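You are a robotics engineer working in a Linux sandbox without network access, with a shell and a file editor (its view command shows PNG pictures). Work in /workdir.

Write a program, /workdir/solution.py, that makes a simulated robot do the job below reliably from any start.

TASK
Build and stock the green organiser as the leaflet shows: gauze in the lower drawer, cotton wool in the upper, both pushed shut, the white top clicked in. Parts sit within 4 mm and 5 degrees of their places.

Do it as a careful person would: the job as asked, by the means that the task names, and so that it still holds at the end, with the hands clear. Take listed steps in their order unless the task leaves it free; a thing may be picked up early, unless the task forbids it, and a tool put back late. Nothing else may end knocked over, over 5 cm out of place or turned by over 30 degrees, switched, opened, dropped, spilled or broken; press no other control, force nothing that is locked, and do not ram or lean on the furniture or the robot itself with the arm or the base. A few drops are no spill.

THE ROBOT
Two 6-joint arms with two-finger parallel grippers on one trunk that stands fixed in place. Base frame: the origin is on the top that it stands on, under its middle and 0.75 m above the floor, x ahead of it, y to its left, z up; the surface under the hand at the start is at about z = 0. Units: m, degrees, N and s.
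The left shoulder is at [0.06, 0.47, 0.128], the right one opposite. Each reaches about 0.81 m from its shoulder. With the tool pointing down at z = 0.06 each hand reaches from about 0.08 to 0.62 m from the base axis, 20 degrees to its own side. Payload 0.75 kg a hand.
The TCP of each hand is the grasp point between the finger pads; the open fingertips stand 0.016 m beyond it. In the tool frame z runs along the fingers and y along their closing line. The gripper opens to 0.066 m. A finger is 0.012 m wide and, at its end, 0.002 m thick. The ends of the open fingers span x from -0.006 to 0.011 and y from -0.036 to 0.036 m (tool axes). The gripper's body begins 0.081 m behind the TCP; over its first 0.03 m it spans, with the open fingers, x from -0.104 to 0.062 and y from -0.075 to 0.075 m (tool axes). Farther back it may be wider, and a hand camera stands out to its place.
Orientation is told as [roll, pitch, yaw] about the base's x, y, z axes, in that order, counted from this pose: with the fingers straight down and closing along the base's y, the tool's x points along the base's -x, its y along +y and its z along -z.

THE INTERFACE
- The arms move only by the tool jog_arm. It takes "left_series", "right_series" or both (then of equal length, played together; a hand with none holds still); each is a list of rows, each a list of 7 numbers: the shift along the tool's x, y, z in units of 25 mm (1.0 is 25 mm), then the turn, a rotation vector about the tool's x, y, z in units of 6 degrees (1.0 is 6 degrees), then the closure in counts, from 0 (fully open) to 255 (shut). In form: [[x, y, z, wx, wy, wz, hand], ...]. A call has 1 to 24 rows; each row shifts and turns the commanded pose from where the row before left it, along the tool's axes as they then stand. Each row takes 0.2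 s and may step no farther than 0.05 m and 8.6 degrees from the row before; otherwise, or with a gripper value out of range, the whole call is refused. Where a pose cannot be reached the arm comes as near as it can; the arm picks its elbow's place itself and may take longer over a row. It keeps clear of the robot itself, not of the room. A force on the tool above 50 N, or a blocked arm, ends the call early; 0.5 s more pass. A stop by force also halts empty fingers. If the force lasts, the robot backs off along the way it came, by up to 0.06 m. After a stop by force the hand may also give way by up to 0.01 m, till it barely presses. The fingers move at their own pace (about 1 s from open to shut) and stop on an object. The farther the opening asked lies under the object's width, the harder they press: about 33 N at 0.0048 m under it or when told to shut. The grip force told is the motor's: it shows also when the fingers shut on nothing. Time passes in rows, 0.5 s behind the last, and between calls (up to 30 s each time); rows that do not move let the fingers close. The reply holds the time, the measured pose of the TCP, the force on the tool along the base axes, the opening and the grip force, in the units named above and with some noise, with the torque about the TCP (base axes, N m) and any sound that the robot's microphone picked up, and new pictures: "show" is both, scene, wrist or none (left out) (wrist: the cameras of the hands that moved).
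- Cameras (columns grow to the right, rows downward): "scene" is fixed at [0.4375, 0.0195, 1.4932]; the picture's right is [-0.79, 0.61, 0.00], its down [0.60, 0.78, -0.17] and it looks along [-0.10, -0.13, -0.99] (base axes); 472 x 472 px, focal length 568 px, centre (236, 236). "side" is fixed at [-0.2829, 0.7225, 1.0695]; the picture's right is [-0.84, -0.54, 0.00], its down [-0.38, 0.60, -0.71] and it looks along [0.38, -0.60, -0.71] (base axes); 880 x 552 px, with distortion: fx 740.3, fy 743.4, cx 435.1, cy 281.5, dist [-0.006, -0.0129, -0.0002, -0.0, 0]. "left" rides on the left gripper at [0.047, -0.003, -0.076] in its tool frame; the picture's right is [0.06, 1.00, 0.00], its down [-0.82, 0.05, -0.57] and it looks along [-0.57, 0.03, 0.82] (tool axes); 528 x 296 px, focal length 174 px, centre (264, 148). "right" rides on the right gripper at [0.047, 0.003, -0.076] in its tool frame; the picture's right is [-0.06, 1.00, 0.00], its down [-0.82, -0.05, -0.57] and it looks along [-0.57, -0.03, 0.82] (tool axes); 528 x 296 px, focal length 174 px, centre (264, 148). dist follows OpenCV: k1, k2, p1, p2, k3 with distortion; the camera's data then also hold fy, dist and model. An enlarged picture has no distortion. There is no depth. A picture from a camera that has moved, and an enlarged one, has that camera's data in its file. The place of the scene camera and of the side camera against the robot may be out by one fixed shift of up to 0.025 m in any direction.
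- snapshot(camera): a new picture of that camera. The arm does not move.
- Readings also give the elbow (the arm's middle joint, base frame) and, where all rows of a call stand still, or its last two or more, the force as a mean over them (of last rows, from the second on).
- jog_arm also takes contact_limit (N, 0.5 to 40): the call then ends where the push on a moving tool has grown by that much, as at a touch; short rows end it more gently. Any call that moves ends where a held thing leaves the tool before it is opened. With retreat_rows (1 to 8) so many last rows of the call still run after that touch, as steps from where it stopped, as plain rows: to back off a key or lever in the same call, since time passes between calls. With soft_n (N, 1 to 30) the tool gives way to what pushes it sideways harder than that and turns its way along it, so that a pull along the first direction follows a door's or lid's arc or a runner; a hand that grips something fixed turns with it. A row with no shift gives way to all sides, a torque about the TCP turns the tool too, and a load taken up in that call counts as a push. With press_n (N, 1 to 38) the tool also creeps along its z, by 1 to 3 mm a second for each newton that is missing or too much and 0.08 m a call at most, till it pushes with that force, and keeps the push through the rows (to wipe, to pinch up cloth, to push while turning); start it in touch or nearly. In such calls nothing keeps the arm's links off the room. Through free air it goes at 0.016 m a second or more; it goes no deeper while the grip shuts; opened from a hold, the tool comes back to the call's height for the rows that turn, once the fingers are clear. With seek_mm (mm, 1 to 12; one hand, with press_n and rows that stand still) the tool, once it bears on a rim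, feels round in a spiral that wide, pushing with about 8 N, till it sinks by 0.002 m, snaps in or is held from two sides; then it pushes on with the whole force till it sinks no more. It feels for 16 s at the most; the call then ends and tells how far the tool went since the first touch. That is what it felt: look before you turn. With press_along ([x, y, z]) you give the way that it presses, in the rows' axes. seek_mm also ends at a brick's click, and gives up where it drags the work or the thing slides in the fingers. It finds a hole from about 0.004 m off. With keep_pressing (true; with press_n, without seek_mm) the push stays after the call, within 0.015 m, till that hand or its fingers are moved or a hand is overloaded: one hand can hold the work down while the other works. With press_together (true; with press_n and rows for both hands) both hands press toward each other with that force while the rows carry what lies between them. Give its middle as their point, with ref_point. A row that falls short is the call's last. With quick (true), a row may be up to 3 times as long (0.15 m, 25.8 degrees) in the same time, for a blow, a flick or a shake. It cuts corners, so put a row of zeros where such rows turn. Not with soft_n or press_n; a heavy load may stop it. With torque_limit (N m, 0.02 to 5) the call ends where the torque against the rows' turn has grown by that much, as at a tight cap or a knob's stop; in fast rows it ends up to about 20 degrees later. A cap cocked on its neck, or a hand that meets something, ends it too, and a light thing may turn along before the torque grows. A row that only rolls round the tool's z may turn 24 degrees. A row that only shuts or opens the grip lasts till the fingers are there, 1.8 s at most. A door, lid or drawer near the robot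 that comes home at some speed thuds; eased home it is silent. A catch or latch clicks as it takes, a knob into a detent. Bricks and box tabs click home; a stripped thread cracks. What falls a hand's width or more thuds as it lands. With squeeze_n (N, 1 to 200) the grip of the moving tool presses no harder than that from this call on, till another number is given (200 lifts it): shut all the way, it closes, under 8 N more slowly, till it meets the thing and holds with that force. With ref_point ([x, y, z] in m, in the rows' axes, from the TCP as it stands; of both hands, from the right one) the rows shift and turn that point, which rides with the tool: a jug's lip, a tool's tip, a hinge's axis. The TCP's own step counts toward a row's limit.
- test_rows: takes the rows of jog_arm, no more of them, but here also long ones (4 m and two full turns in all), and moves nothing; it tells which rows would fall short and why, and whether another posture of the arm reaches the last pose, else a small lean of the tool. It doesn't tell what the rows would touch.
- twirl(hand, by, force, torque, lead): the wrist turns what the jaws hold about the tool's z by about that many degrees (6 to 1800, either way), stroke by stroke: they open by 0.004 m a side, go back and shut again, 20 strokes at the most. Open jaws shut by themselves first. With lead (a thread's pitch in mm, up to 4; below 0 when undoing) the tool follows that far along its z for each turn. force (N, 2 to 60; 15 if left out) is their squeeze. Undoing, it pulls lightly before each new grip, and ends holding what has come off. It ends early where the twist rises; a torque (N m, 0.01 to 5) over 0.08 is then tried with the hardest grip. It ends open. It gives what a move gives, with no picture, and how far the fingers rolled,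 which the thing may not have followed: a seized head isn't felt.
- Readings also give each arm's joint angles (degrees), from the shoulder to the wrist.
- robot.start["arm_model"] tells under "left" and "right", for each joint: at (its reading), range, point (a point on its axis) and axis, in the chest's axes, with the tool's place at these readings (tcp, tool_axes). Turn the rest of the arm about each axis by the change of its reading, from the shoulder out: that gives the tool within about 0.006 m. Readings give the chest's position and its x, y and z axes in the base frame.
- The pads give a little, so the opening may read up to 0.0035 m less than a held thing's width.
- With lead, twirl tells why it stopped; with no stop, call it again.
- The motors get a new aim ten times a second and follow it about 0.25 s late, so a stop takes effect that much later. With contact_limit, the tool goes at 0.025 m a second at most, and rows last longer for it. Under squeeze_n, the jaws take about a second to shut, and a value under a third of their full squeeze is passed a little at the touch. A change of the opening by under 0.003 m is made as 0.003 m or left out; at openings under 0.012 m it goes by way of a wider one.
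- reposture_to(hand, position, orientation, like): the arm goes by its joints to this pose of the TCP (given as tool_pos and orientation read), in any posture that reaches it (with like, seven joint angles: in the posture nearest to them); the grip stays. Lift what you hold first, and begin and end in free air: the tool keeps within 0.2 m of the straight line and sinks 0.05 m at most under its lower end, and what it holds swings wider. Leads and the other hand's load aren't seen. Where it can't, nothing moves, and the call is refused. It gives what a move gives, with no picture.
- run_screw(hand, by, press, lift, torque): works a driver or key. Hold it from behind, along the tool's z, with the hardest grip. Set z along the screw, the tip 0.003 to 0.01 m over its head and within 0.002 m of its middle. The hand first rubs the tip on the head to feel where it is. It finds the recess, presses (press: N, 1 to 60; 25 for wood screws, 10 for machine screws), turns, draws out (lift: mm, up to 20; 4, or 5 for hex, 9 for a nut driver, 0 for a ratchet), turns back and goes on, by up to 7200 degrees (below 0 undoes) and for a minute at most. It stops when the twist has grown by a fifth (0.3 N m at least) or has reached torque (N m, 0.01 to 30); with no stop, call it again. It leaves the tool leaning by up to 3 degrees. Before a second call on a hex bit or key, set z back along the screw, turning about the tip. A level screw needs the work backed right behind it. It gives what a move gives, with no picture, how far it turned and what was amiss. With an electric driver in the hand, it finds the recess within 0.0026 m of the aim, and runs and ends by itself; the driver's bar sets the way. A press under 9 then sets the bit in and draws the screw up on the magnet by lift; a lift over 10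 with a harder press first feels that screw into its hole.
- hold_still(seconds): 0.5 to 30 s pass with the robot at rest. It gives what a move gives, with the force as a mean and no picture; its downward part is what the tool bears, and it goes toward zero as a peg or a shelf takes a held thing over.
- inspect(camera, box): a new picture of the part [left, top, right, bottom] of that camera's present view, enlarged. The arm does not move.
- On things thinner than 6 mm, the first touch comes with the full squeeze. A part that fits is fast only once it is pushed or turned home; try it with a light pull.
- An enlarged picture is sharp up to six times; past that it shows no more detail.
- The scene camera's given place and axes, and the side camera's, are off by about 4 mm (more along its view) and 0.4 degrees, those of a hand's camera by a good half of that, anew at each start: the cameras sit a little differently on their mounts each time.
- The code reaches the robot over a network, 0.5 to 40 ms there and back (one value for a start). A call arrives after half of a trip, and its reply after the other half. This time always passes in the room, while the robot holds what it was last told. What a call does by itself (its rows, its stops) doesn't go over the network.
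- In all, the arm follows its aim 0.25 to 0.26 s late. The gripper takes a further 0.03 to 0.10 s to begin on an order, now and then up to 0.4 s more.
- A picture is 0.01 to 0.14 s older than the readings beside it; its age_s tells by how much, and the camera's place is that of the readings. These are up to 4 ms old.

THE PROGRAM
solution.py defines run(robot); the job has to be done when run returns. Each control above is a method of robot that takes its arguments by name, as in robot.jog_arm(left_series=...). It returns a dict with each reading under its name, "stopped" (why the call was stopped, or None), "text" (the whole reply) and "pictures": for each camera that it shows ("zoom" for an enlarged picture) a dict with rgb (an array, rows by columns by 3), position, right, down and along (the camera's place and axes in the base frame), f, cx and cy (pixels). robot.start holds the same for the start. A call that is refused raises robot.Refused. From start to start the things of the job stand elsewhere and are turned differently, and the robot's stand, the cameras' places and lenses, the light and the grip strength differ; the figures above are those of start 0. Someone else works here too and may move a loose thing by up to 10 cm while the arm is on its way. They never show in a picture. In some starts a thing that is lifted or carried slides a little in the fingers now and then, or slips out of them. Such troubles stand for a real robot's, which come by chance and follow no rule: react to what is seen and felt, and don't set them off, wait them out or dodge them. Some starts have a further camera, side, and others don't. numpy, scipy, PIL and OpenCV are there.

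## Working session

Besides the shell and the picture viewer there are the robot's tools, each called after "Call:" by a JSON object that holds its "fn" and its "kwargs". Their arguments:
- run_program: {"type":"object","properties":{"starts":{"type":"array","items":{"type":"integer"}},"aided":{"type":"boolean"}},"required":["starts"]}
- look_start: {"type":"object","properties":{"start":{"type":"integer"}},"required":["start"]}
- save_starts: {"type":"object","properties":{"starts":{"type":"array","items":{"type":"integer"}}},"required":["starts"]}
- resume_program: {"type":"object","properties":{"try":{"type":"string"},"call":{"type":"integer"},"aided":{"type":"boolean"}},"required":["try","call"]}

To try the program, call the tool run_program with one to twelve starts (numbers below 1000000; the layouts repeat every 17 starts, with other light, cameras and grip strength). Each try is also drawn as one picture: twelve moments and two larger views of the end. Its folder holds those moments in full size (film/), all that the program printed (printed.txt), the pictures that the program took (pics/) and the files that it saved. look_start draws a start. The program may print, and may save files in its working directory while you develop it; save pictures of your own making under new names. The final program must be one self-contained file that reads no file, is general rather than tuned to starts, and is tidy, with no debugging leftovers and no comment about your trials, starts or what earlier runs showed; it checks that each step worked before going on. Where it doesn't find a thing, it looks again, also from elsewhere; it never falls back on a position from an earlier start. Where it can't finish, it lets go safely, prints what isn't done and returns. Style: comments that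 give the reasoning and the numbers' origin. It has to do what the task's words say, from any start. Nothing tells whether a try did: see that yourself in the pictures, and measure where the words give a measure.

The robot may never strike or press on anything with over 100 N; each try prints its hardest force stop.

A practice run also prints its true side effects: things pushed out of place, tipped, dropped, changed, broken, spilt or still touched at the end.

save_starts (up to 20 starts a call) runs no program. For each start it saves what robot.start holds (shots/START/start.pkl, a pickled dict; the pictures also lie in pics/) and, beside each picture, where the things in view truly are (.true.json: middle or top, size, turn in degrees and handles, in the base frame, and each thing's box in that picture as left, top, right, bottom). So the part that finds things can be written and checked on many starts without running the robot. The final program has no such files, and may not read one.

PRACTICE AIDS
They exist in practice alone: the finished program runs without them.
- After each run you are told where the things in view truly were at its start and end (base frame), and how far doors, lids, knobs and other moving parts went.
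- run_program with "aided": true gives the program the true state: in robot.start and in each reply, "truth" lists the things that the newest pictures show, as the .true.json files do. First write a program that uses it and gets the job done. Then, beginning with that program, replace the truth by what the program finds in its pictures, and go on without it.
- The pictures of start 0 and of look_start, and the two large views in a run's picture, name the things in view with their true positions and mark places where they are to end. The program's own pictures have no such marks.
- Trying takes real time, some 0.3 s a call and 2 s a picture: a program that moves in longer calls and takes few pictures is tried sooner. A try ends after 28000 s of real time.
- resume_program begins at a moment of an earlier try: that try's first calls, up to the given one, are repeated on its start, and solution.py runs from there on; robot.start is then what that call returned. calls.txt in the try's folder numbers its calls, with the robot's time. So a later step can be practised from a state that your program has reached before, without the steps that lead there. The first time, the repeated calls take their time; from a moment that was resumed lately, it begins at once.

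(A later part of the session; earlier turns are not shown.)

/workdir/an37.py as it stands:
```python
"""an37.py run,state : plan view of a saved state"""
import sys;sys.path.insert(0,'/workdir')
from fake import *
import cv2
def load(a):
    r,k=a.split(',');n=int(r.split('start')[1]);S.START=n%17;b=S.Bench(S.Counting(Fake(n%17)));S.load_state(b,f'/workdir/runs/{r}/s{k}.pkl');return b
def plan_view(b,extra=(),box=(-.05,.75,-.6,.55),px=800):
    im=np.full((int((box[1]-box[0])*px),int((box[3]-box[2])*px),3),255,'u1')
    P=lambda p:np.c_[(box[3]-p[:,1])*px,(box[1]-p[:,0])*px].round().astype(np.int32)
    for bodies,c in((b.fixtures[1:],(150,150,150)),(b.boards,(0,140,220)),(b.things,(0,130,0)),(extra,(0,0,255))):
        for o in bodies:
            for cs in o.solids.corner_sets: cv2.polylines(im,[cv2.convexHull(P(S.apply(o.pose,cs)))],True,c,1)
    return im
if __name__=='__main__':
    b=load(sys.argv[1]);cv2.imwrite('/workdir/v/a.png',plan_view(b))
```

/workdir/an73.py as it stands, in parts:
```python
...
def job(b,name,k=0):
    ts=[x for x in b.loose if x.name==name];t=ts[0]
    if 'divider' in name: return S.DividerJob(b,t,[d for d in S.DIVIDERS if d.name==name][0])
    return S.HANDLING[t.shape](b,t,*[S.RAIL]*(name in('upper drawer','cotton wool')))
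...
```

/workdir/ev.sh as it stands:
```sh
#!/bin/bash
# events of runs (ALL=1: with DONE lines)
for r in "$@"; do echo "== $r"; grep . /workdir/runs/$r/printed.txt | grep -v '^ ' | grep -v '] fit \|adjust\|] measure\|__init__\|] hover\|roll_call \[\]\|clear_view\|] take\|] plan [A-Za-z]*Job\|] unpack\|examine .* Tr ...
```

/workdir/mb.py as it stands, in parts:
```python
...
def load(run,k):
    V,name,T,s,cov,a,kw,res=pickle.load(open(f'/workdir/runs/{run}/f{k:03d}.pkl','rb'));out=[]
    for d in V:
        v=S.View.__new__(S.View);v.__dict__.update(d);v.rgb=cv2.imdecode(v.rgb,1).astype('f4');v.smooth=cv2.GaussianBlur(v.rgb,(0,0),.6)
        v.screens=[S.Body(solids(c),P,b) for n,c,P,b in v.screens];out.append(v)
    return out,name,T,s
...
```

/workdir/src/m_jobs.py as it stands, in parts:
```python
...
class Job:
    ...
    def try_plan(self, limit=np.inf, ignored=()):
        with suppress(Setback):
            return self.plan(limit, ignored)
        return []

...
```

```bash
cd /workdir && W=200 ./ev.sh 034_start195 034_start159 034_start182 034_start211 034_start194 034_start188 034_start189 034_start143 034_start200 034_start203 | grep -v '^$'
```

```text
== 034_start195
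[244s c52] get_bearings shell err [-4.04 6.42 0.97 0.36 -0.3 0.01] 1.020/1.017 room [5.94 59.1 0.17]
tall long divider: no arm can get there
Stopped, the tall long divider could not be put in its place. Not done: tall long divider, low long divider, left short divider, right short divider, tall short divider, lower drawer, gauze, upper dra
[4136s c83] VERDICT tld(220,-92,7;-8) lld(212,-106,8;-8) lsd(159,-124,8;-8) lsd(109,-124,8;-8) tsd(270,-241,8;-8) gd(-104,-237,-2;14 T10) gd(-104,-237,-47;14 T10) gau(-165,46,5;2) fol(-248,118,-40;21)
[4136s c83] end
== 034_start159
[239s c50] get_bearings shell err [-4.34 -3.71 -0.11 -0.08 0.19 1.38] 1.109/1.108 room [-8.05 4.8 0.24]
[373s c81] plan ShiftRack tall long divider right cost [2.47]
[390s c83] plan ShiftRack tall long divider right cost [2.47]
[430s c103] do DONE ShiftRack tall long divider 56.2s
[1081s c410] plan SetAside upper drawer left cost [0.89]
[1093s c412] plan SetAside upper drawer left cost [0.79]
[1138s c434] do DONE SetAside upper drawer 57.2s
[1154s c434] plan SetAside gauze right cost [1.97]
[1169s c436] plan SetAside gauze right cost [2.15]
[1208s c457] do DONE SetAside gauze 53.4s
[1792s c672] STOPPED stopped in row 18 (left hand): the held thing left the tool; the commanded pose is now the measured one
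cotton wool: the left arm was stopped in row 18 (left hand): the held thing left the tool; the commanded pose is now the measured one
[1889s c703] examine cotton wool False at [46.4 14.4 0.78] err 8.8s
[1892s c704] examine cotton wool False at [62. -36.2 0.78] err 3.2s
[1894s c705] examine cotton wool False at [46.8 14.4 0.78] err 2.0s
[1927s c717] examine cotton wool False at [3.2 -33.4 0.78] err 6.7s
[1929s c718] examine cotton wool False at [3.6 -33.2 0.78] err 1.5s
[1946s c725] examine cotton wool False at [-2.4 19.6 0.78] err 8.6s
[1948s c726] examine cotton wool False at [-2.6 19.6 0.78] err 1.4s
[1953s c729] examine cotton wool False at [22.2 46.2 0.78] err 5.9s
[1985s c738] examine cotton wool False at [6. 30. 0.78] err 12.6s
[1992s c742] examine cotton wool False at [6.2 29.6 0.78] err 7.0s
[2022s c750] examine cotton wool False at [46.8 14.2 0.78] err 13.4s
[2030s c753] examine cotton wool False at [62. -36.2 0.78] err 7.9s
[2033s c755] examine cotton wool False at [33. 47.8 0.78] err 3.6s
[2047s c759] examine cotton wool False at [47. -37. 0.78] err 5.8s
[2051s c761] examine cotton wool False at [48.2 -32.6 0.78] err 4.3s
[2054s c762] examine cotton wool False at [46.2 -36.6 0.78] err 2.8s
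[2074s c768] examine cotton wool False at [-3.6 29.2 0.78] err 15.1s
[2076s c769] examine cotton wool False at [-3.6 29.2 0.78] err 1.8s
[2089s c775] examine cotton wool False at [-0.8 32.4 0.78] err 12.9s
[2100s c780] examine cotton wool False at [61. -21.4 0.78] err 7.4s
[2119s c786] examine cotton wool False at [45.2 -36.4 0.78] err 9.7s
[2123s c788] examine cotton wool False at [19.6 -13.4 0.78] err 4.1s
[2127s c790] examine cotton wool False at [45.6 -36.2 0.78] err 3.9s
[2139s c797] examine cotton wool False at [-2.4 30.6 0.78] err 4.3s
[2140s c798] examine cotton wool False at [-2.4 30.6 0.78] err 1.0s
[2155s c803] examine cotton wool False at [25. 52.6 0.78] err 14.7s
[2167s c809] examine cotton wool False at [29.2 44.8 0.78] err 6.4s
[2169s c810] examine cotton wool False at [62.2 -35.2 0.78] err 1.7s
[2170s c811] examine cotton wool False at [28.8 44.6 0.78] err 0.8s
[2170s c811] roll_call ['cotton wool'] 374.5s
Stopped, the cotton wool could not be found. Not done: cotton wool, bottle, top.
[2176s c813] VERDICT tld(0,0,1;0) lld(0,1,1;0) lsd(0,0,1;1) lsd(1,1,1;1) tsd(0,1,1;1) gd(0,-1,1;1) gd(1,-1,1;0) gau(1,-2,2;-1) fol(-36,27,57;-15) spi(3,64,-2) ot(448,14,-93;-13)
[2176s c813] end
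== 034_start182
no free place for the right arm
[334s c58] get_bearings shell err [-3.37 -2.6 -2.44 -0.2 -0.19 0.86] 1.025/1.017 room [-5.55 5.39 -0.01]
[446s c81] plan ShiftRack tall long divider right cost [1.41]
[462s c83] plan ShiftRack tall long divider right cost [1.41]
[494s c100] do DONE ShiftRack tall long divider 47.5s
tall short divider: the fingers did not shut on the tall short divider alone
[1187s c365] plan SetAside bottle right cost [0.0]
[1202s c367] plan SetAside bottle right cost [0.0]
[1232s c386] do DONE SetAside bottle 45.1s
[1606s c526] STOPPED stopped in row 5 (left hand): the held thing left the tool; the commanded pose is now the measured one
[1608s c527] STOPPED stopped in row 5 (left hand): the force on the tool passed its limit at 58 N (the readings are from after the stop); the commanded pose is now the measured one
upper drawer: the left arm was stopped in row 5 (left hand): the held thing left the tool; the commanded pose is now the measured one
[1618s c531] examine upper drawer False at [27.92 25.88 2.49] err 5.7s
[1973s c661] STOPPED stopped in row 5 (right hand): the held thing left the tool; the commanded pose is now the measured one
bottle: the right arm was stopped in row 5 (right hand): the held thing left the tool; the commanded pose is now the measured one
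[1981s c666] examine bottle False at [13.99 -7.94 5.52] err 3.7s
[2288s c780] SOUND heard: snap
The organiser is built and stocked.
[2307s c789] VERDICT tld(0,0,1;0) lld(-1,0,1;0) lsd(0,0,1;0) lsd(-1,0,1;0) tsd(0,0,1;0) gd(0,-1,1;0) gd(0,-1,1;0) gau(3,1,2;-1) fol(-1,2,2;-1) spi(-1,-1,1) ot(0,1,1;0)
[2307s c789] end
== 034_start211
[212s c50] get_bearings shell err [0.38 -2.96 0.38 0.12 -0.1 -0.22] 1.053/1.046 room [-8.04 4.56 0.35]
[356s c75] plan ShiftRack tall long divider right cost [2.38]
[379s c77] plan ShiftRack tall long divider right cost [2.38]
[412s c95] do DONE ShiftRack tall long divider 55.8s
[441s c106] STOPPED stopped in row 5 (right hand): the held thing left the tool; the commanded pose is now the measured one
tall long divider: the right arm was stopped in row 5 (right hand): the held thing left the tool; the commanded pose is now the measured one
[2345s c386] plan SetAside gauze right cost [1.06]
[2353s c388] plan SetAside gauze right cost [1.06]
[2387s c406] do DONE SetAside gauze 42.7s
lower drawer: the shell has moved
[3055s c761] plan SetAside top right cost [10.91]
[3079s c763] plan SetAside top right cost [10.83]
[3121s c780] do DONE SetAside top 66.2s
[3163s c798] STOPPED stopped in row 6 (left hand): the held thing left the tool; the commanded pose is now the measured one
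top: the left arm was stopped in row 6 (left hand): the held thing left the tool; the commanded pose is now the measured one
[3182s c808] examine top False at [20.14 -6.19 0.49] err 15.4s
[3346s c880] SOUND heard: snap
The organiser is built and stocked.
[3379s c892] VERDICT tld(0,-1,1;0) lld(0,-1,1;0) lsd(0,-1,1;0) lsd(0,0,1;0) tsd(0,0,1;0) gd(0,-1,1;0) gd(1,-1,1;0) gau(-1,-3,2;0) fol(0,0,1;0) spi(-1,0,1) ot(0,-1,1;0)
[3379s c892] end
== 034_start194
[214s c46] get_bearings shell err [-0.01 -2.31 1.57 0.28 -0.05 -0.31] 1.040/1.046 room [-4.76 2.19 0.32]
[361s c73] plan ShiftRack tall long divider right cost [2.62]
[381s c75] plan ShiftRack tall long divider right cost [2.62]
[431s c96] do DONE ShiftRack tall long divider 69.8s
[1029s c327] plan SetAside gauze right cost [0.95]
[1039s c329] plan SetAside gauze right cost [0.95]
[1075s c346] do DONE SetAside gauze 46.4s
[1904s c632] plan SetAside top right cost [9.62]
[1941s c634] plan SetAside top right cost [10.03]
[1981s c651] do DONE SetAside top 76.5s
[2170s c713] SOUND heard: snap
The organiser is built and stocked.
[2182s c720] VERDICT tld(-1,-1,1;0) lld(-1,0,1;0) lsd(0,0,1;1) lsd(0,0,1;0) tsd(-1,0,1;1) gd(-2,-1,1;0) gd(1,-1,1;0) gau(1,-2,2;1) fol(-2,1,1;0) spi(0,1,1) ot(0,0,1;0)
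[2182s c720] end
== 034_start188
[233s c53] get_bearings shell err [3.44 2.11 -0.24 0.14 0.17 -0.4 ] 1.017/1.017 room [-2.47 -4.56 -0.74]
upper drawer: the upper drawer is not where it should be
[1753s c550] examine upper drawer False at [32.86 -0.58 6.57] err 8.8s
[2233s c710] SOUND heard: snap
The organiser is built and stocked.
[2251s c717] VERDICT tld(0,0,0;0) lld(0,-1,0;0) lsd(0,0,0;-1) lsd(0,0,0;-1) tsd(0,0,0;0) gd(0,0,0;0) gd(0,0,1;0) gau(0,-1,1;-1) fol(0,1,1;-1) spi(2,1,0) ot(0,1,0;0)
[2251s c717] end
== 034_start189
[227s c44] get_bearings shell err [2.14 4.23 0.94 0.12 -0.31 0.75] 1.026/1.021 room [4.55 -5.78 -0.17]
[1496s c557] plan SetAside bottle right cost [13.28]
[1526s c559] plan SetAside bottle right cost [13.22]
[1592s c582] do DONE SetAside bottle 96.1s
[1700s c582] plan SetAside bottle right cost [1.89]
[1753s c584] plan SetAside bottle right cost [1.89]
[1796s c602] do DONE SetAside bottle 96.1s
[2109s c723] SOUND heard: snap
The organiser is built and stocked.
[2128s c732] VERDICT tld(0,0,1;0) lld(0,0,1;0) lsd(0,0,1;0) lsd(0,0,1;0) tsd(0,0,1;0) gd(0,-1,1;-1) gd(1,0,1;0) gau(-1,-1,1;0) fol(0,0,2;0) spi(0,1,1) ot(0,0,1;0)
[2129s c732] end
== 034_start143
[247s c48] get_bearings shell err [-3.12 -2.27 1.03 0.3 0.39 -0.12] 1.055/1.046 room [-6.89 -3.1 0.23]
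[381s c75] plan ShiftRack tall long divider right cost [1.69]
[397s c77] plan ShiftRack tall long divider right cost [1.69]
[432s c95] do DONE ShiftRack tall long divider 50.8s
[1075s c349] plan SetAside gauze right cost [1.66]
[1088s c351] plan SetAside gauze right cost [1.66]
[1125s c369] do DONE SetAside gauze 50.7s
[1343s c467] STOPPED stopped in row 7 (left hand): the held thing left the tool; the commanded pose is now the measured one
gauze: the left arm was stopped in row 7 (left hand): the held thing left the tool; the commanded pose is now the measured one
[2056s c710] plan SetAside top right cost [7.63]
[2097s c712] plan SetAside top right cost [6.93]
[2155s c733] do DONE SetAside top 98.4s
top: the shell is not where it should be
[2307s c797] SOUND heard: snap
The organiser is built and stocked.
[2327s c807] VERDICT tld(0,-1,1;0) lld(1,0,1;0) lsd(1,1,1;0) lsd(1,-1,1;0) tsd(1,-1,1;0) gd(-1,0,1;0) gd(1,0,1;0) gau(1,1,2;0) fol(1,1,1;0) spi(0,0,1) ot(0,0,1;0)
[2327s c807] end
== 034_start200
[241s c48] get_bearings shell err [-2.09 2.94 0.68 0.41 -0.02 0.37] 1.078/1.067 room [3.91 -0.14 -0.03]
[1800s c670] SOUND heard: snap
The organiser is built and stocked.
[1820s c678] VERDICT tld(0,0,1;0) lld(0,0,1;0) lsd(1,0,1;1) lsd(1,1,1;0) tsd(0,0,1;1) gd(1,-1,1;0) gd(1,-1,0;0) gau(0,-1,2;1) fol(0,2,1;0) spi(0,1,1) ot(0,-1,1;0)
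[1820s c678] end
== 034_start203
[228s c43] get_bearings shell err [-0.16 2. -0.62 0.17 0.4 -0.74] 1.149/1.142 room [2.01 -3.7 -0.7 ]
[943s c311] plan SetAside gauze left cost [8.22]
[971s c313] plan SetAside gauze left cost [6.79]
[1027s c334] do DONE SetAside gauze 84.4s
[2047s c681] SOUND heard: snap
The organiser is built and stocked.
[2081s c691] VERDICT tld(0,-1,1;0) lld(-1,0,1;0) lsd(0,-1,1;0) lsd(0,0,1;0) tsd(0,-1,1;-1) gd(-1,0,1;0) gd(-1,0,1;0) gau(-1,-1,2;0) fol(0,5,3;0) spi(1,-2,1) ot(1,0,2;0)
[2081s c691] end
```

```bash
cd /workdir && cat an74.py an64.py; ls runs/034_start195 | head -30
```

```text
from an73 import *
for r in sys.argv[1:]:
    n=sorted(os.popen(f'ls /workdir/runs/{r}/s[0-9]*.pkl').read().split())[0][-7:-4]
    b=load(f'{r},{n}');j=job(b,'tall long divider');t0=time.time()
    try: e=j.prepare() or j
    except S.Setback: print(r,'none');continue
    print(r,type(e).__name__,S.COST,e.arm.name,e.grasp[:3,3]*1e3,e.grasp[:3,2],e.way[-1][:3,3]*1e3,round(time.time()-t0),[getattr(x,'name','') for x in getattr(e,'train',[])][1:3])
    if e is not j: e.arrange(e.outcome(e.way));j.plan();print('   then',S.COST,j.grasp[:3,3]*1e3,j.grasp[:3,2])
from an37 import *
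import os
b=load(sys.argv[1]); S.save_state=lambda b:None
t=[x for x in b.things if x.name==sys.argv[2]][0]; d=[d for d in S.DIVIDERS if d.name==t.name][0]
print(S.numbers(t.pose)*S.U6, t.pose[:3,2], b.table)
j=S.DividerJob(b,t,d); os.environ['WHY']='1'
print(bool(j.try_plan()))
calls.txt
f001.pkl
f002.pkl
f003.pkl
f004.pkl
f005.pkl
f006.pkl
f007.pkl
f008.pkl
f009.pkl
f010.pkl
f011.pkl
f012.pkl
f013.pkl
f014.pkl
f015.pkl
f016.pkl
f017.pkl
f018.pkl
f019.pkl
f020.pkl
f021.pkl
f022.pkl
f023.pkl
f024.pkl
f025.pkl
f026.pkl
f027.pkl
f028.pkl
f029.pkl
```

```bash
cd /workdir && ls runs/034_start195 | grep -v '^f0' ; grep -v '] fit ' runs/034_start195/printed.txt | cut -c1-160 | tail -30; cat an73.py an37.py
```

```text
calls.txt
film
film.png
moves.pkl
pics
printed.txt
replies.txt
s074.pkl
s076.pkl
s078.pkl
s080.pkl
solution.py






























"""re-plan each job's first plan of earlier runs with the present source; env ONLY=regex"""
from an37 import *
import re,time
S.say=lambda *a:None; S.save_state=lambda b:None
def job(b,name,k=0):
    ts=[x for x in b.loose if x.name==name];t=ts[0]
    if 'divider' in name: return S.DividerJob(b,t,[d for d in S.DIVIDERS if d.name==name][0])
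    return S.HANDLING[t.shape](b,t,*[S.RAIL]*(name in('upper drawer','cotton wool')))
if __name__=='__main__':
  for r in sys.argv[1:]:
    txt=open(f'/workdir/runs/{r}/printed.txt').read();pos=0;out=[]
    for name in [d.name for d in S.DIVIDERS]+['lower drawer','gauze','upper drawer','cotton wool','bottle','top']:
        c0=int(re.search(r'c(\d+)\]',txt[pos:])[1]) if pos else 0
        n=min(k for k in (int(f.split('/s')[-1][:-4]) for f in S.os.popen(f'ls /workdir/runs/{r}/s[0-9]*.pkl').read().split()) if k>=c0)
        if re.search(os.environ.get('ONLY','.'),name):
            b=load(f'{r},{n:03d}');j=job(b,name);t0=time.time();old=re.search(r'plan (\w+) .* cost \[([\d.]+)',txt[pos:])
            try:
                e=j.prepare() or j
                if e is not j or S.COST[0]>float(old[2])+1 or S.COST[0]>S.AWKWARD: out.append(f'{name}: {type(e).__name__} {e.thing.name} {S.COST[0]} (was {old and old.groups()}) {time.time()-t0:.0f}s')
            except S.Setback as s: out.append(f'{name}: NONE (was {old and old.groups()})')
        m=re.search(rf'c\d+\] do DONE \w+Job {name}',txt[pos:])
        if not m: break
        pos+=m.start()
    if out: print(r,'L',int(r.split('start')[1])%17,out,flush=True)
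"""an37.py run,state : plan view of a saved state"""
import sys;sys.path.insert(0,'/workdir')
from fake import *
import cv2
def load(a):
    r,k=a.split(',');n=int(r.split('start')[1]);S.START=n%17;b=S.Bench(S.Counting(Fake(n%17)));S.load_state(b,f'/workdir/runs/{r}/s{k}.pkl');return b
def plan_view(b,extra=(),box=(-.05,.75,-.6,.55),px=800):
    im=np.full((int((box[1]-box[0])*px),int((box[3]-box[2])*px),3),255,'u1')
    P=lambda p:np.c_[(box[3]-p[:,1])*px,(box[1]-p[:,0])*px].round().astype(np.int32)
    for bodies,c in((b.fixtures[1:],(150,150,150)),(b.boards,(0,140,220)),(b.things,(0,130,0)),(extra,(0,0,255))):
        for o in bodies:
            for cs in o.solids.corner_sets: cv2.polylines(im,[cv2.convexHull(P(S.apply(o.pose,cs)))],True,c,1)
    return im
if __name__=='__main__':
    b=load(sys.argv[1]);cv2.imwrite('/workdir/v/a.png',plan_view(b))
```

```bash
cd /workdir && cat runs/031_start195/printed.txt | head -20; ls runs/031_start195 runs/031_start195/film; ls -d runs/*_start{8,25,42,59,76,93,110,127,144,161,178,195} 2>/dev/null
```

```text
shell: the fingers did not shut on the shell alone
shell: the fingers did not shut on the shell alone
top: the top is not where it was
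The organiser is built and stocked.
runs/031_start195:
calls.txt
film
film.png
pics
printed.txt
solution.py

runs/031_start195/film:
00_0s.png
01_49s.png
02_94s.png
03_167s.png
04_239s.png
05_336s.png
06_465s.png
07_652s.png
08_851s.png
09_1053s.png
10_1232s.png
11_1376s.png
runs/024_start110
runs/026_start144
runs/030_start178
runs/031_start195
runs/034_start195
```

```bash
cd /workdir && grep . runs/034_start195/printed.txt | grep -v '] fit ' | cut -c1-160 | tail -22; python3 an37.py 034_start195,074; cp v/a.png v/b.png; ls runs/034_start195/pics | head -5; W=200 ./ev.sh 030_start178 026_start144 | grep -v '^$'
```

```text
[ 247s c54] clear_view [array([0.23, 0.27, 0.36]), array([ 0.01, -0.2 ,  0.21])] 0.6s
[ 283s c59] examine dividers' board True at [ 33.   -34.6    3.48] err  20.0s
[ 291s c61] examine drawer True at [26.81 30.    1.7 ] err [ 4.  4. -1.] 7.1s
[ 300s c63] examine drawer True at [15.99 10.97  1.7 ] err [ 4.  1. -0.] 7.0s
[ 305s c65] examine gauze True at [45.   17.8   0.71] err [10. -1. -7.] 4.4s
[ 308s c66] examine cotton wool True at [52.2  26.2   0.88] err [4. 5. 1.] 1.5s
[ 316s c67] examine bottle True at [ 37.8  -29.     5.33] err [6. 6. 2.] 3.9s
[ 341s c71] examine top True at [ 42.2  -47.2    0.55] err [10.  4. -1.] 7.0s
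[ 341s c71] roll_call [] 96.4s
[ 342s c72] unpack [array([0.22, 0.29, 0.02]), array([0.36, 0.27, 0.01])] 1.4s
[ 347s c74] roll_call [] 5.2s
tall long divider: no arm can get there
[1960s c76] roll_call [] 24.5s
tall long divider: no arm can get there
[2752s c78] roll_call [] 19.6s
tall long divider: no arm can get there
[3422s c80] roll_call [] 19.5s
tall long divider: no arm can get there
Stopped, the tall long divider could not be put in its place. Not done: tall long divider, low long divider, left short divider, right short divider, tall short
[4135s c83] clear_view [array([0.43, 0.43, 0.26]), array([ 0.09, -0.02,  0.24])] 23.8s
[4136s c83] VERDICT tld(220,-92,7;-8) lld(212,-106,8;-8) lsd(159,-124,8;-8) lsd(109,-124,8;-8) tsd(270,-241,8;-8) gd(-104,-237,-2;14 T10) gd(-104,-237,-47;14 T1
[4136s c83] end
000_left.json
000_left.png
000_right.json
000_right.png
000_scene.json
== 030_start178
[296s c50] get_bearings shell err [-4.5 5.63 -0.98 0. -0.14 0.02] 1.017/1.017 room [10.5 1.13 0.28]
[2071s c725] SOUND heard: snap
The organiser is built and stocked.
[2098s c735] VERDICT tld(-1,0,1;0) lld(0,0,1;0) lsd(0,-1,1;0) lsd(-1,0,1;0) tsd(0,0,1;-1) gd(-2,0,1;0) gd(0,0,1;0) gau(0,1,1;1) fol(-1,4,2;1) spi(-1,1,1) ot(0,-1,0;0)
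[2098s c735] end
== 026_start144
[225s c52] get_bearings shell err [-4.66 5.64 -1.15 0.03 -0.13 0. ] 1.025/1.017 room [8.81 -4.41 0.97]
left short divider: the left short divider is not where it was
right short divider: the right short divider is not where it was
upper drawer: the upper drawer is not where it should be
[1763s c710] SOUND heard: snap
The organiser is built and stocked.
[1786s c720] end
```

View /workdir/v/b.png

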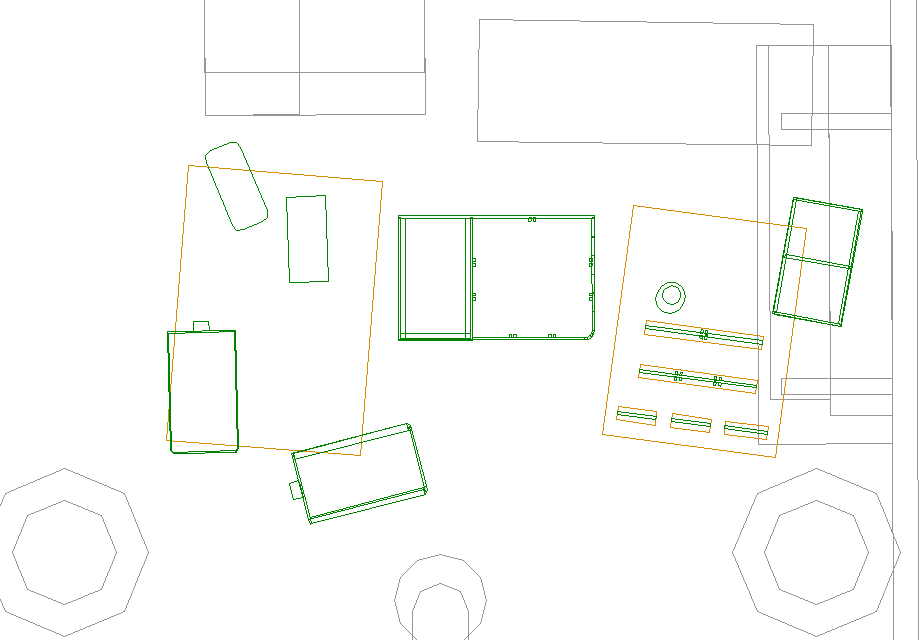

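```bash
cd /workdir && cat > an75.py <<'E'
from an73 import *
b=load(sys.argv[1]);j=job(b,sys.argv[2] if len(sys.argv)>2 else 'tall long divider')
others=[o for o in b.loose if o is not j.thing and o.shape in S.HANDLING]
os.environ['WHY']='1'
for ig in ([],others):
    t0=time.time();r=j.try_plan(np.inf,ig);print('ignored',len(ig),bool(r),S.COST if r else None,round(time.time()-t0,1))
    if r: print(j.arm.name,j.grasp[:3,3]*1e3,j.grasp[:3,2])
E
python3 an75.py 034_start195,074; ls runs/030_start178/s*.pkl | head -1; grep -n "WHY" -B3 -A12 dev_tail.py | head -50
```

```text
ignored 0 False None 4.4
ignored 6 False None 3.4
runs/030_start178/s074.pkl
137-_rate = rate
138-def rate(arm, costs, tools, stages, *a):
139-    r = _rate(arm, costs, tools, stages, *a)
140:    if len(r) and os.environ.get('WHY'):
141-        q = arm.chain.joints(np.array(tools)); st = arm.strain(q); total = costs + st.max(1)
142-        say('rate:', arm.name, 'reach per pose', np.isfinite(st).sum(0), 'all', np.isfinite(total).sum(), 'of', len(total), 'good', np.isfinite(r).sum(), 'best', r.min())
143-        for i in np.argsort(total)[:np.isfinite(total).sum()][::max(1, np.isfinite(total).sum() // 4)] if r.min() == np.inf else [r.argmin()]:
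144-            out = []
145-            for part, hand, obstacles in stages:
146-                c = [arm.clearance(q[i, part], hand, [b]) for b in obstacles]; k = int(np.argmin([x.min() for x in c])); b = obstacles[k]
147-                out.append((getattr(b, 'name', 'fix%d' % (arm.bench.fixtures.index(b) if b in arm.bench.fixtures else -1)), (c[k] * 1e3).round().tolist()))
148-            say('   z', tools[i][1][:3, 2], out)
149-    return r
150-_cheapest = cheapest
151-def cheapest(options, *a):
152-    options = list(options); COST[:] = [round(float(min([o[0] for o in options], default=np.inf)), 2)]; return _cheapest(options, *a)
```

```bash
cd /workdir && grep "plan DividerJob tall long" runs/030_start178/printed.txt runs/026_start144/printed.txt runs/024_start110/printed.txt | cut -c1-220; cat src/g_arm.py
```

```text
runs/030_start178/printed.txt:[ 425s c74] plan DividerJob tall long divider right cost [0.61] at [35.    0.   62.75] z [ 0.1   0.   -0.99] x [-0.99  0.   -0.1 ] end [44.3 18.9  2.2] 5.0s
runs/026_start144/printed.txt:[ 320s c74] plan DividerJob tall long divider right cost [0.53] at [35.27  0.   63.26] z [ 0.1   0.   -0.99] x [-0.99  0.   -0.1 ] end [44.3 18.9  2.2] 3.5s
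runs/024_start110/printed.txt:[ 208s c71] plan DividerJob tall long divider right cost [0.65] at [35.37  0.   62.72] z [ 0.21  0.   -0.98] x [0.98 0.   0.21] end [44.3 18.9  2.2] 1.7s


# --------------------------------------------------------------------------------------
# Moving an arm. Postures and poses are the true ones, that is, the readings plus the joints' offsets.
# --------------------------------------------------------------------------------------

ROW_TIME, MAX_ROWS = 0.2, 23   # a call's 24th row is kept for settling
ROW_UNITS = np.repeat([25 * MM, 6 * DEG], 3)
FULL_OPENING = 66 * MM
EMPTY = 0.7 * MM         # the thinnest wall reads more than twice this in the grip
FRICTION = np.array([0.12, 0.62, 0.45, 0.03, 0.2, 0.2]) * DEG   # how far each joint trails its aim
STIFFNESS = np.array([43, 265, 227, 78, 37, 10])                # N m per radian by which a joint is held off its aim
SCATTER = 0.12 * DEG     # a joint sticks and slips, so each of its moves ends about this far off
FREE = 14 * MM           # room kept on the way through open air
BACK = shift(z=-35 * MM)   # along the tool: takes the fingertips off what they held


@dataclass
class Hand:
    opening: float = FULL_OPENING
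    load: Thing = None
    grip: np.ndarray = None       # the load's pose in the tool frame
    source: np.ndarray = None     # the load's poses just above where it was taken, and there


class Arm:
    def __init__(self, bench, name):
        self.bench, self.name = bench, name
        start = bench.robot.start
        self.chain = Chain(start["arm_model"][name], np.array(start["chest position"]))
        self.hand, self.closure = Hand(), 0
        self.offsets = np.zeros(6)
        self.take_readings(start)
        self.given_mount = inverse(self.read_tool) @ given_camera(start["pictures"][name])
        self.mount = self.given_mount
        self.berth = 15 * MM      # till the offsets are known
        self.forget_command()

    def take_readings(self, reply):
        roll, pitch, yaw = np.radians(reply[self.name + "_orientation"])
        self.read_tool = pose(reply[self.name + "_tool_pos"], rot(EZ * yaw) @ rot(EY * pitch) @ rot(EX * roll)) @ DOWN
        self.hand.opening = max(reply[self.name + "_gripper_width"], 0.0)
        load = self.hand.load
        if load and self.hand.opening < EMPTY:
            self.hand.load = None
            self.bench.lose(load)
        elif load:
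            load.pose = self.tool @ self.hand.grip

    def forget_command(self):
        """At the start, after a stop and after rows that fell short, the robot's aim is about where the tool is."""
        self.command, self.droop = self.read_tool, np.zeros(6)

    @property
    def joints(self):
        return self.chain.joints(self.read_tool) + self.offsets

    @property
    def tool(self):
        return self.chain.tool(self.joints)

    @property
    def other(self):
        return next(arm for arm in self.bench.arms if arm is not self)

    def strain(self, q):
        return strain(q - self.offsets)

    # ---- room

    def parts(self, postures, hand):
        upper, fore, tool = self.chain.frames(np.atleast_2d(postures))
        parts = [(UPPER_ARM, upper), (FOREARM, fore), (OUTRIGGER, tool), (PALM, tool), (fingers(round(hand.opening / MM)), tool)]
        return parts + ([(hand.load.solids, tool @ hand.grip)] if hand.load else [])

    def bodies(self, postures=None, hand=None, berth=0.0):
        parts = self.parts(self.joints if postures is None else postures, hand or Hand(self.hand.opening))
        return [Body(solids, T, berth + self.berth) for solids, poses in parts for T in poses]

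    def obstacles(self):
        return self.bench.bodies() + self.other.bodies(berth=6 * MM)

    def clearance(self, postures, hand, obstacles, enough=FREE):
        """For each posture, the least room around the arm and its load, up to `enough`."""
        parts = self.parts(postures, hand)
        least = FOREARM.gaps(OUTRIGGER, inverse(parts[1][1]) @ parts[2][1], 1 * MM) + enough - 1 * MM
        for body in obstacles:
            if body is not hand.load:
                back, berth = inverse(body.pose), math.hypot(body.berth, self.berth)
                for solids, poses in parts[1:] if body.solids is PEDESTAL else parts:
                    least = np.minimum(least, body.solids.gaps(solids, back @ poses, enough + berth) - berth)
        return least

    def is_free(self, postures, obstacles, hand=None):
        return self.clearance(postures, hand or self.hand, obstacles) > FREE - 0.1 * MM

    # ---- rows

    def jog(self, rows, **options):
        reply = self.bench.call("jog_arm", **{self.name + "_series": rows}, **options)
        if reply["stopped"] or "out of reach" in reply["text"]:
            self.forget_command()
        return reply

    def follow(self, postures, in_air=True, may_stop=True):
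        """One row for each posture and one to settle. Each joint's aim leads it by its friction and droop."""
        start, here, side, rows = self.joints, self.joints, np.zeros(6), []
        trust = np.where(np.abs(postures[-1] - here) > 4 * DEG, 0.7, 0.3)
        for q in (*postures, postures[-1]):
            moves = np.abs(q - here) > 0.04 * DEG
            here, side = np.where(moves, q, here), np.where(moves, np.sign(q - here), side)
            aim = self.chain.tool(here - self.offsets + self.droop + side * FRICTION)
            step = numbers(inverse(self.command) @ aim)
            step /= max(1, norm(step[:3]) / (49 * MM), norm(step[3:]) / (8.4 * DEG))   # the longest row allowed
            rows.append([*map(float, step / ROW_UNITS), self.closure])
            self.command = self.command @ small(step)
        reply = self.jog(rows)
        if reply["stopped"] and may_stop:
            self.back_off([start, *postures])
            raise Setback(f"the {self.name} arm was {reply['stopped']}")
        if in_air:
            self.droop += trust * np.abs(side) * np.clip(here - self.joints, -1.5 * DEG, 1.5 * DEG)
        return reply

    def back_off(self, postures):
        """Goes back the way it came, and from now on keeps farther from the furniture that was near."""
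        here = self.joints
        for body in self.bench.fixtures[1:]:
            body.berth += 5 * MM * (not self.is_free(here, [body])[0])
        self.follow(postures[max(sweep(postures, here).argmin() - 1, 0)::-1], in_air=False, may_stop=False)

    def swing(self, goal):
        """Straight through joint space, easing in and out."""
        start = self.joints
        tools = self.chain.tool(np.linspace(start, goal, 11))
        pace = np.max([np.divide(gap(a, b), (34 * MM, 6 * DEG)) for a, b in zip(tools, tools[1:])]) * 10
        calls = math.ceil(pace / (MAX_ROWS - 3) + 1e-9)
        for end in np.linspace(start, goal, calls + 1)[1:]:
            rows = np.arange(math.ceil(pace / calls) + 2)
            speed = np.minimum(np.minimum(rows + 1, rows[::-1] + 1), 3)
            self.follow(self.joints + np.outer(np.cumsum(speed) / speed.sum(), end - self.joints))

    def line(self, start, goal, step, turn_step=4 * DEG):
        distance, angle = gap(start, goal)
        count = max(1, math.ceil(max(distance / step, angle / turn_step)))
        return self.chain.joints(np.array([between(start, goal, (k + 1) / count) for k in range(count)]))

    def glide(self, *goals, speed=0.06, **options):
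        """The tool goes along straight lines."""
        postures = np.vstack([self.line(a, b, speed * ROW_TIME) for a, b in zip((self.tool, *goals), goals)])
        for part in np.array_split(postures, math.ceil(len(postures) / MAX_ROWS)):
            self.follow(part, **options)

    def steer(self, goal, points, gauge):
        """Corrects till the points (tool frame) are where the goal has them, by as few joints as will do.
        The gauge is a matrix that turns a miss into parts of what is allowed."""
        def misses(q):
            return ((apply(goal, points) - apply(self.chain.tool(q), points)) @ gauge).ravel()

        for _ in range(8):
            here, miss = self.joints, misses(self.joints)
            if np.abs(miss).max() < 1:
                return
            if sweep(here, self.chain.joints(goal)) > 12 * MM:
                self.glide(goal)
                continue
            rates = np.transpose([(miss - misses(here + 1e-4 * axis)) / 1e-4 for axis in np.eye(6)])
            choices = []
            for used in itertools.product((1, 0), repeat=6):
                change = np.linalg.lstsq(rates * used, miss, rcond=1e-3)[0]
                choices.append((norm(miss - rates @ change) ** 2 + norm(rates * used * SCATTER) ** 2, change))
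            change = min(choices, key=lambda choice: choice[0])[1]
            if not change.any():
                return
            self.follow([here + change])

    def press(self, force):
        """Leans the fingertips on what they touch and eases off again. Each joint's aim is moved by just
        what gives its share of the force, so that nothing is pushed sideways."""
        here = self.joints
        tips = apply_each(self.chain.tool(here + 1e-4 * np.eye(6)), TIP * EZ[None])[:, 0]
        torques = (tips - apply(self.tool, TIP * EZ)) @ force / 1e-4
        return self.follow(here + np.outer(np.r_[0.1:1:8j, 1, 1, 1:0:5j], torques / STIFFNESS), in_air=False)

    @contextmanager
    def venture(self):
        """Whatever is done within, a setback brings the tool straight back to where it is now."""
        start = self.tool
        try:
            yield
        except Setback:
            self.glide(start, speed=0.03, in_air=False)
            raise

    def set_opening(self, opening, **options):
        closure = round(255 * (1 - min(opening / FULL_OPENING, 1)))
        if closure != self.closure:
            self.closure = closure
            self.jog([[0.0] * 6 + [closure]], **options)

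    def back_out(self, opening):
        self.hand.load = None
        self.set_opening(opening)
        self.glide(self.chain.eased(self.tool @ BACK), in_air=False)

    # ---- routes

    def stations(self, count):
        """Random easy postures with the hand above the clutter."""
        random = self.bench.random
        places = self.chain.shoulder * (1, 1, 0) + random.uniform((-0.16, -0.5, CLUTTER + 0.04), (0.44, 0.5, 0.38), (count, 3))
        q = self.chain.joints(np.array([pose(p, rot(np.r_[random.normal(0, 0.35, 2), 0]) @ rot(EZ * random.uniform(-4, 4))) @ DOWN
                                        for p in places]))
        return q[self.strain(q) < 1]

    def travel(self, goal):
        if sweep(goal, self.joints) > 2 * MM:
            for q in Router(self, goal).route():
                self.swing(q)

    def travel_to_any(self, postures, reserved=()):
        """Goes to the first of the postures that is free, also of the reserved bodies, and within reach."""
        obstacles = self.obstacles() + list(reserved)
        free = (q for q in postures if self.strain(q) < np.inf and self.is_free(q, obstacles)[0])
        for q in itertools.islice(free, 3):
            try:
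                return self.travel(q)
            except Setback:
                continue
        raise Setback(f"no free place for the {self.name} arm")

    def give_way(self, reserved):
        """Leaves the reserved bodies' space, if it can with 50 mm to spare."""
        if not self.is_free(self.joints, reserved)[0]:
            stations = self.stations(800)
            room = self.clearance(stations, self.hand, reserved, 50 * MM)
            self.travel_to_any(stations[np.argsort(sweep(stations, self.joints) - 10 * room)], reserved)

    def viewpoints(self, target, distances, slants, count=800):
        """Postures that put the target into the upper half of the picture, which the fingers leave clear."""
        random = self.bench.random
        tools = [pose(target) @ turn(EZ, random.uniform(-math.pi, math.pi)) @ turn(EY, random.uniform(*slants) * DEG)
                 @ shift(z=random.uniform(*distances)) @ DOWN @ turn(EZ, random.uniform(-math.pi, math.pi))
                 @ turn(EX, -18 * DEG) @ inverse(self.mount) for _ in range(count)]
        q = self.chain.joints(np.array(tools))
        return q[self.strain(q) < 1]


class Router:
    """Finds postures for an arm to swing through; if it can, over the clutter, which may have been moved."""

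    STEP = 12 * MM

    def __init__(self, arm, goal):
        self.arm, self.ends, obstacles = arm, np.array([arm.joints, goal]), arm.obstacles()
        # What the arm seems to be in already is reckoned apart, or that would excuse it from clearing the rest.
        entered = [body for body in obstacles if arm.clearance(arm.joints, arm.hand, [body])[0] < 0]
        self.groups = [(group, arm.clearance(self.ends, arm.hand, group).clip((-np.inf, 0)) - 1.5 * MM)
                       for group in ([body for body in obstacles if body not in entered], *zip(entered))]
        self.growth, self.plenty = 0.06, FREE - 0.1 * MM

    def roomy(self, q):
        """Near a tight end, less room will do."""
        gain = self.growth * sweep(q[:, None], self.ends)
        return np.all([self.arm.clearance(q, self.arm.hand, group) >= (rooms + gain).min(1).clip(max=self.plenty)
                       for group, rooms in self.groups], axis=0)

    def passes(self, a, b):
        q = np.linspace(a, b, 3 + int(sweep(a, b) / self.STEP))
        return all(self.roomy(q[k::3]).all() for k in range(3))

    def raised(self, q):
        arm = self.arm
        lowest = min(apply(poses[0], solids.corners)[:, 2].min() for solids, poses in arm.parts(q, arm.hand)[2:])
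        for rise in np.arange(arm.bench.table + CLUTTER + FREE - lowest, 10 * MM, -30 * MM):
            higher = arm.chain.joints(shift(z=rise) @ arm.chain.tool(q))
            if arm.strain(higher) < np.inf and self.passes(q, higher):
                return [q, higher]
        return [q]

    def targets(self, routes):
        """Postures anywhere, and around the ends of the routes."""
        arm, random = self.arm, self.arm.bench.random
        tips = np.array([routes[k][-1] for k in random.integers(len(routes), size=30)])
        nudges = np.array([pose(step) for step in random.normal(0, 0.07, (len(tips), 3))])
        q = np.vstack([arm.stations(30), arm.chain.joints(nudges @ arm.chain.tool(tips)),
                       tips + random.normal(0, 20 * DEG, tips.shape) * random.integers(2, size=tips.shape)])
        return q[arm.strain(q) < np.inf]

    def grow(self, routes, targets):
        """Adds to the routes the nearest one's extension toward each target, as far as there is room. Returns these."""
        tips = np.array([route[-1] for route in routes])
        nearest = sweep(targets[:, None], tips).argmin(1)
        ends, going = tips[nearest], np.arange(len(targets))
        while len(going):
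            parts = (np.arange(4) * self.STEP / (sweep(targets[going], ends[going])[:, None] + 1e-9)).clip(max=1)
            q = ends[going, None] + parts[..., None] * (targets - ends)[going, None]
            steps = self.roomy(q[:, 1:].reshape(-1, 6)).reshape(-1, 3).cumprod(1).sum(1)
            ends[going] = q[np.arange(len(q)), steps]
            going = going[(steps == 3) & (parts[:, 3] < 1)]
        longer = [routes[k] + [end] for k, end in zip(nearest, ends)]
        routes += [route for route in longer if sweep(*route[-2:]) > MM]
        return longer

    def shortened(self, route):
        short, rest = route[:1], route[1:]
        while rest:
            k = next((k for k in range(len(rest) - 1, 0, -1) if self.passes(short[-1], rest[k])), 0)
            short, rest = short + [rest[k]], rest[k + 1:]
        return short

    def route(self):
        if sweep(*self.ends) < 0.1 and self.passes(*self.ends):
            return self.ends[1:]
        out, home = map(self.raised, self.ends)
        if self.passes(out[-1], home[-1]):
            return out[1:] + home[::-1]
        # Two trees of routes grow from the ends by turns, till they meet. Each round settles for less room.
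        trees = [out, out[:1]], [home, home[:1]]
        for k, (self.growth, self.plenty) in enumerate(np.linspace((self.growth, self.plenty), (0, -0.7 * self.arm.berth), 40)):
            grown = self.grow(trees[k % 2], self.targets(trees[k % 2]))
            answers = self.grow(trees[1 - k % 2], np.array([route[-1] for route in grown]))
            whole = [(a + b[-2::-1])[::(-1) ** k] for a, b in zip(grown, answers) if sweep(a[-1], b[-1]) < MM]
            if whole:
                return self.shortened(min(whole, key=lambda route: sweep(route[1:], route[:-1]).sum()))[1:]
        raise Setback(f"no free way for the {self.arm.name} arm")
```

```bash
cd /workdir && python3 an64.py 034_start195,074 'tall long divider' | cut -c1-260
```

```text
[ 331.49 -329.3     5.56   -1.04    0.72  -97.54] [0.02 0.   1.  ] -0.007027622208676263
[   0s c0] rate: left reach per pose [0 0 0] all 0 of 2000 good 0 best inf
[   4s c0] rate: right reach per pose [2000 2000 2000] all 2000 of 2000 good 0 best inf
[   4s c0]    z [-0.02 -0.   -1.  ] [('tall long divider', [14.0, 9.0]), ('fix5', [-25.0, -25.0, -25.0])]
[   4s c0]    z [ 0.02 -0.22 -0.98] [('tall long divider', [13.0, 11.0]), ('fix5', [1.0, -5.0, -3.0])]
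[   4s c0]    z [-0.02 -0.48 -0.88] [('tall long divider', [14.0, 11.0]), ('fix5', [-10.0, -14.0, -13.0])]
[   4s c0]    z [ 0.12 -0.02 -0.99] [('tall long divider', [14.0, 10.0]), ('fix5', [-28.0, -20.0, -29.0])]
False
```

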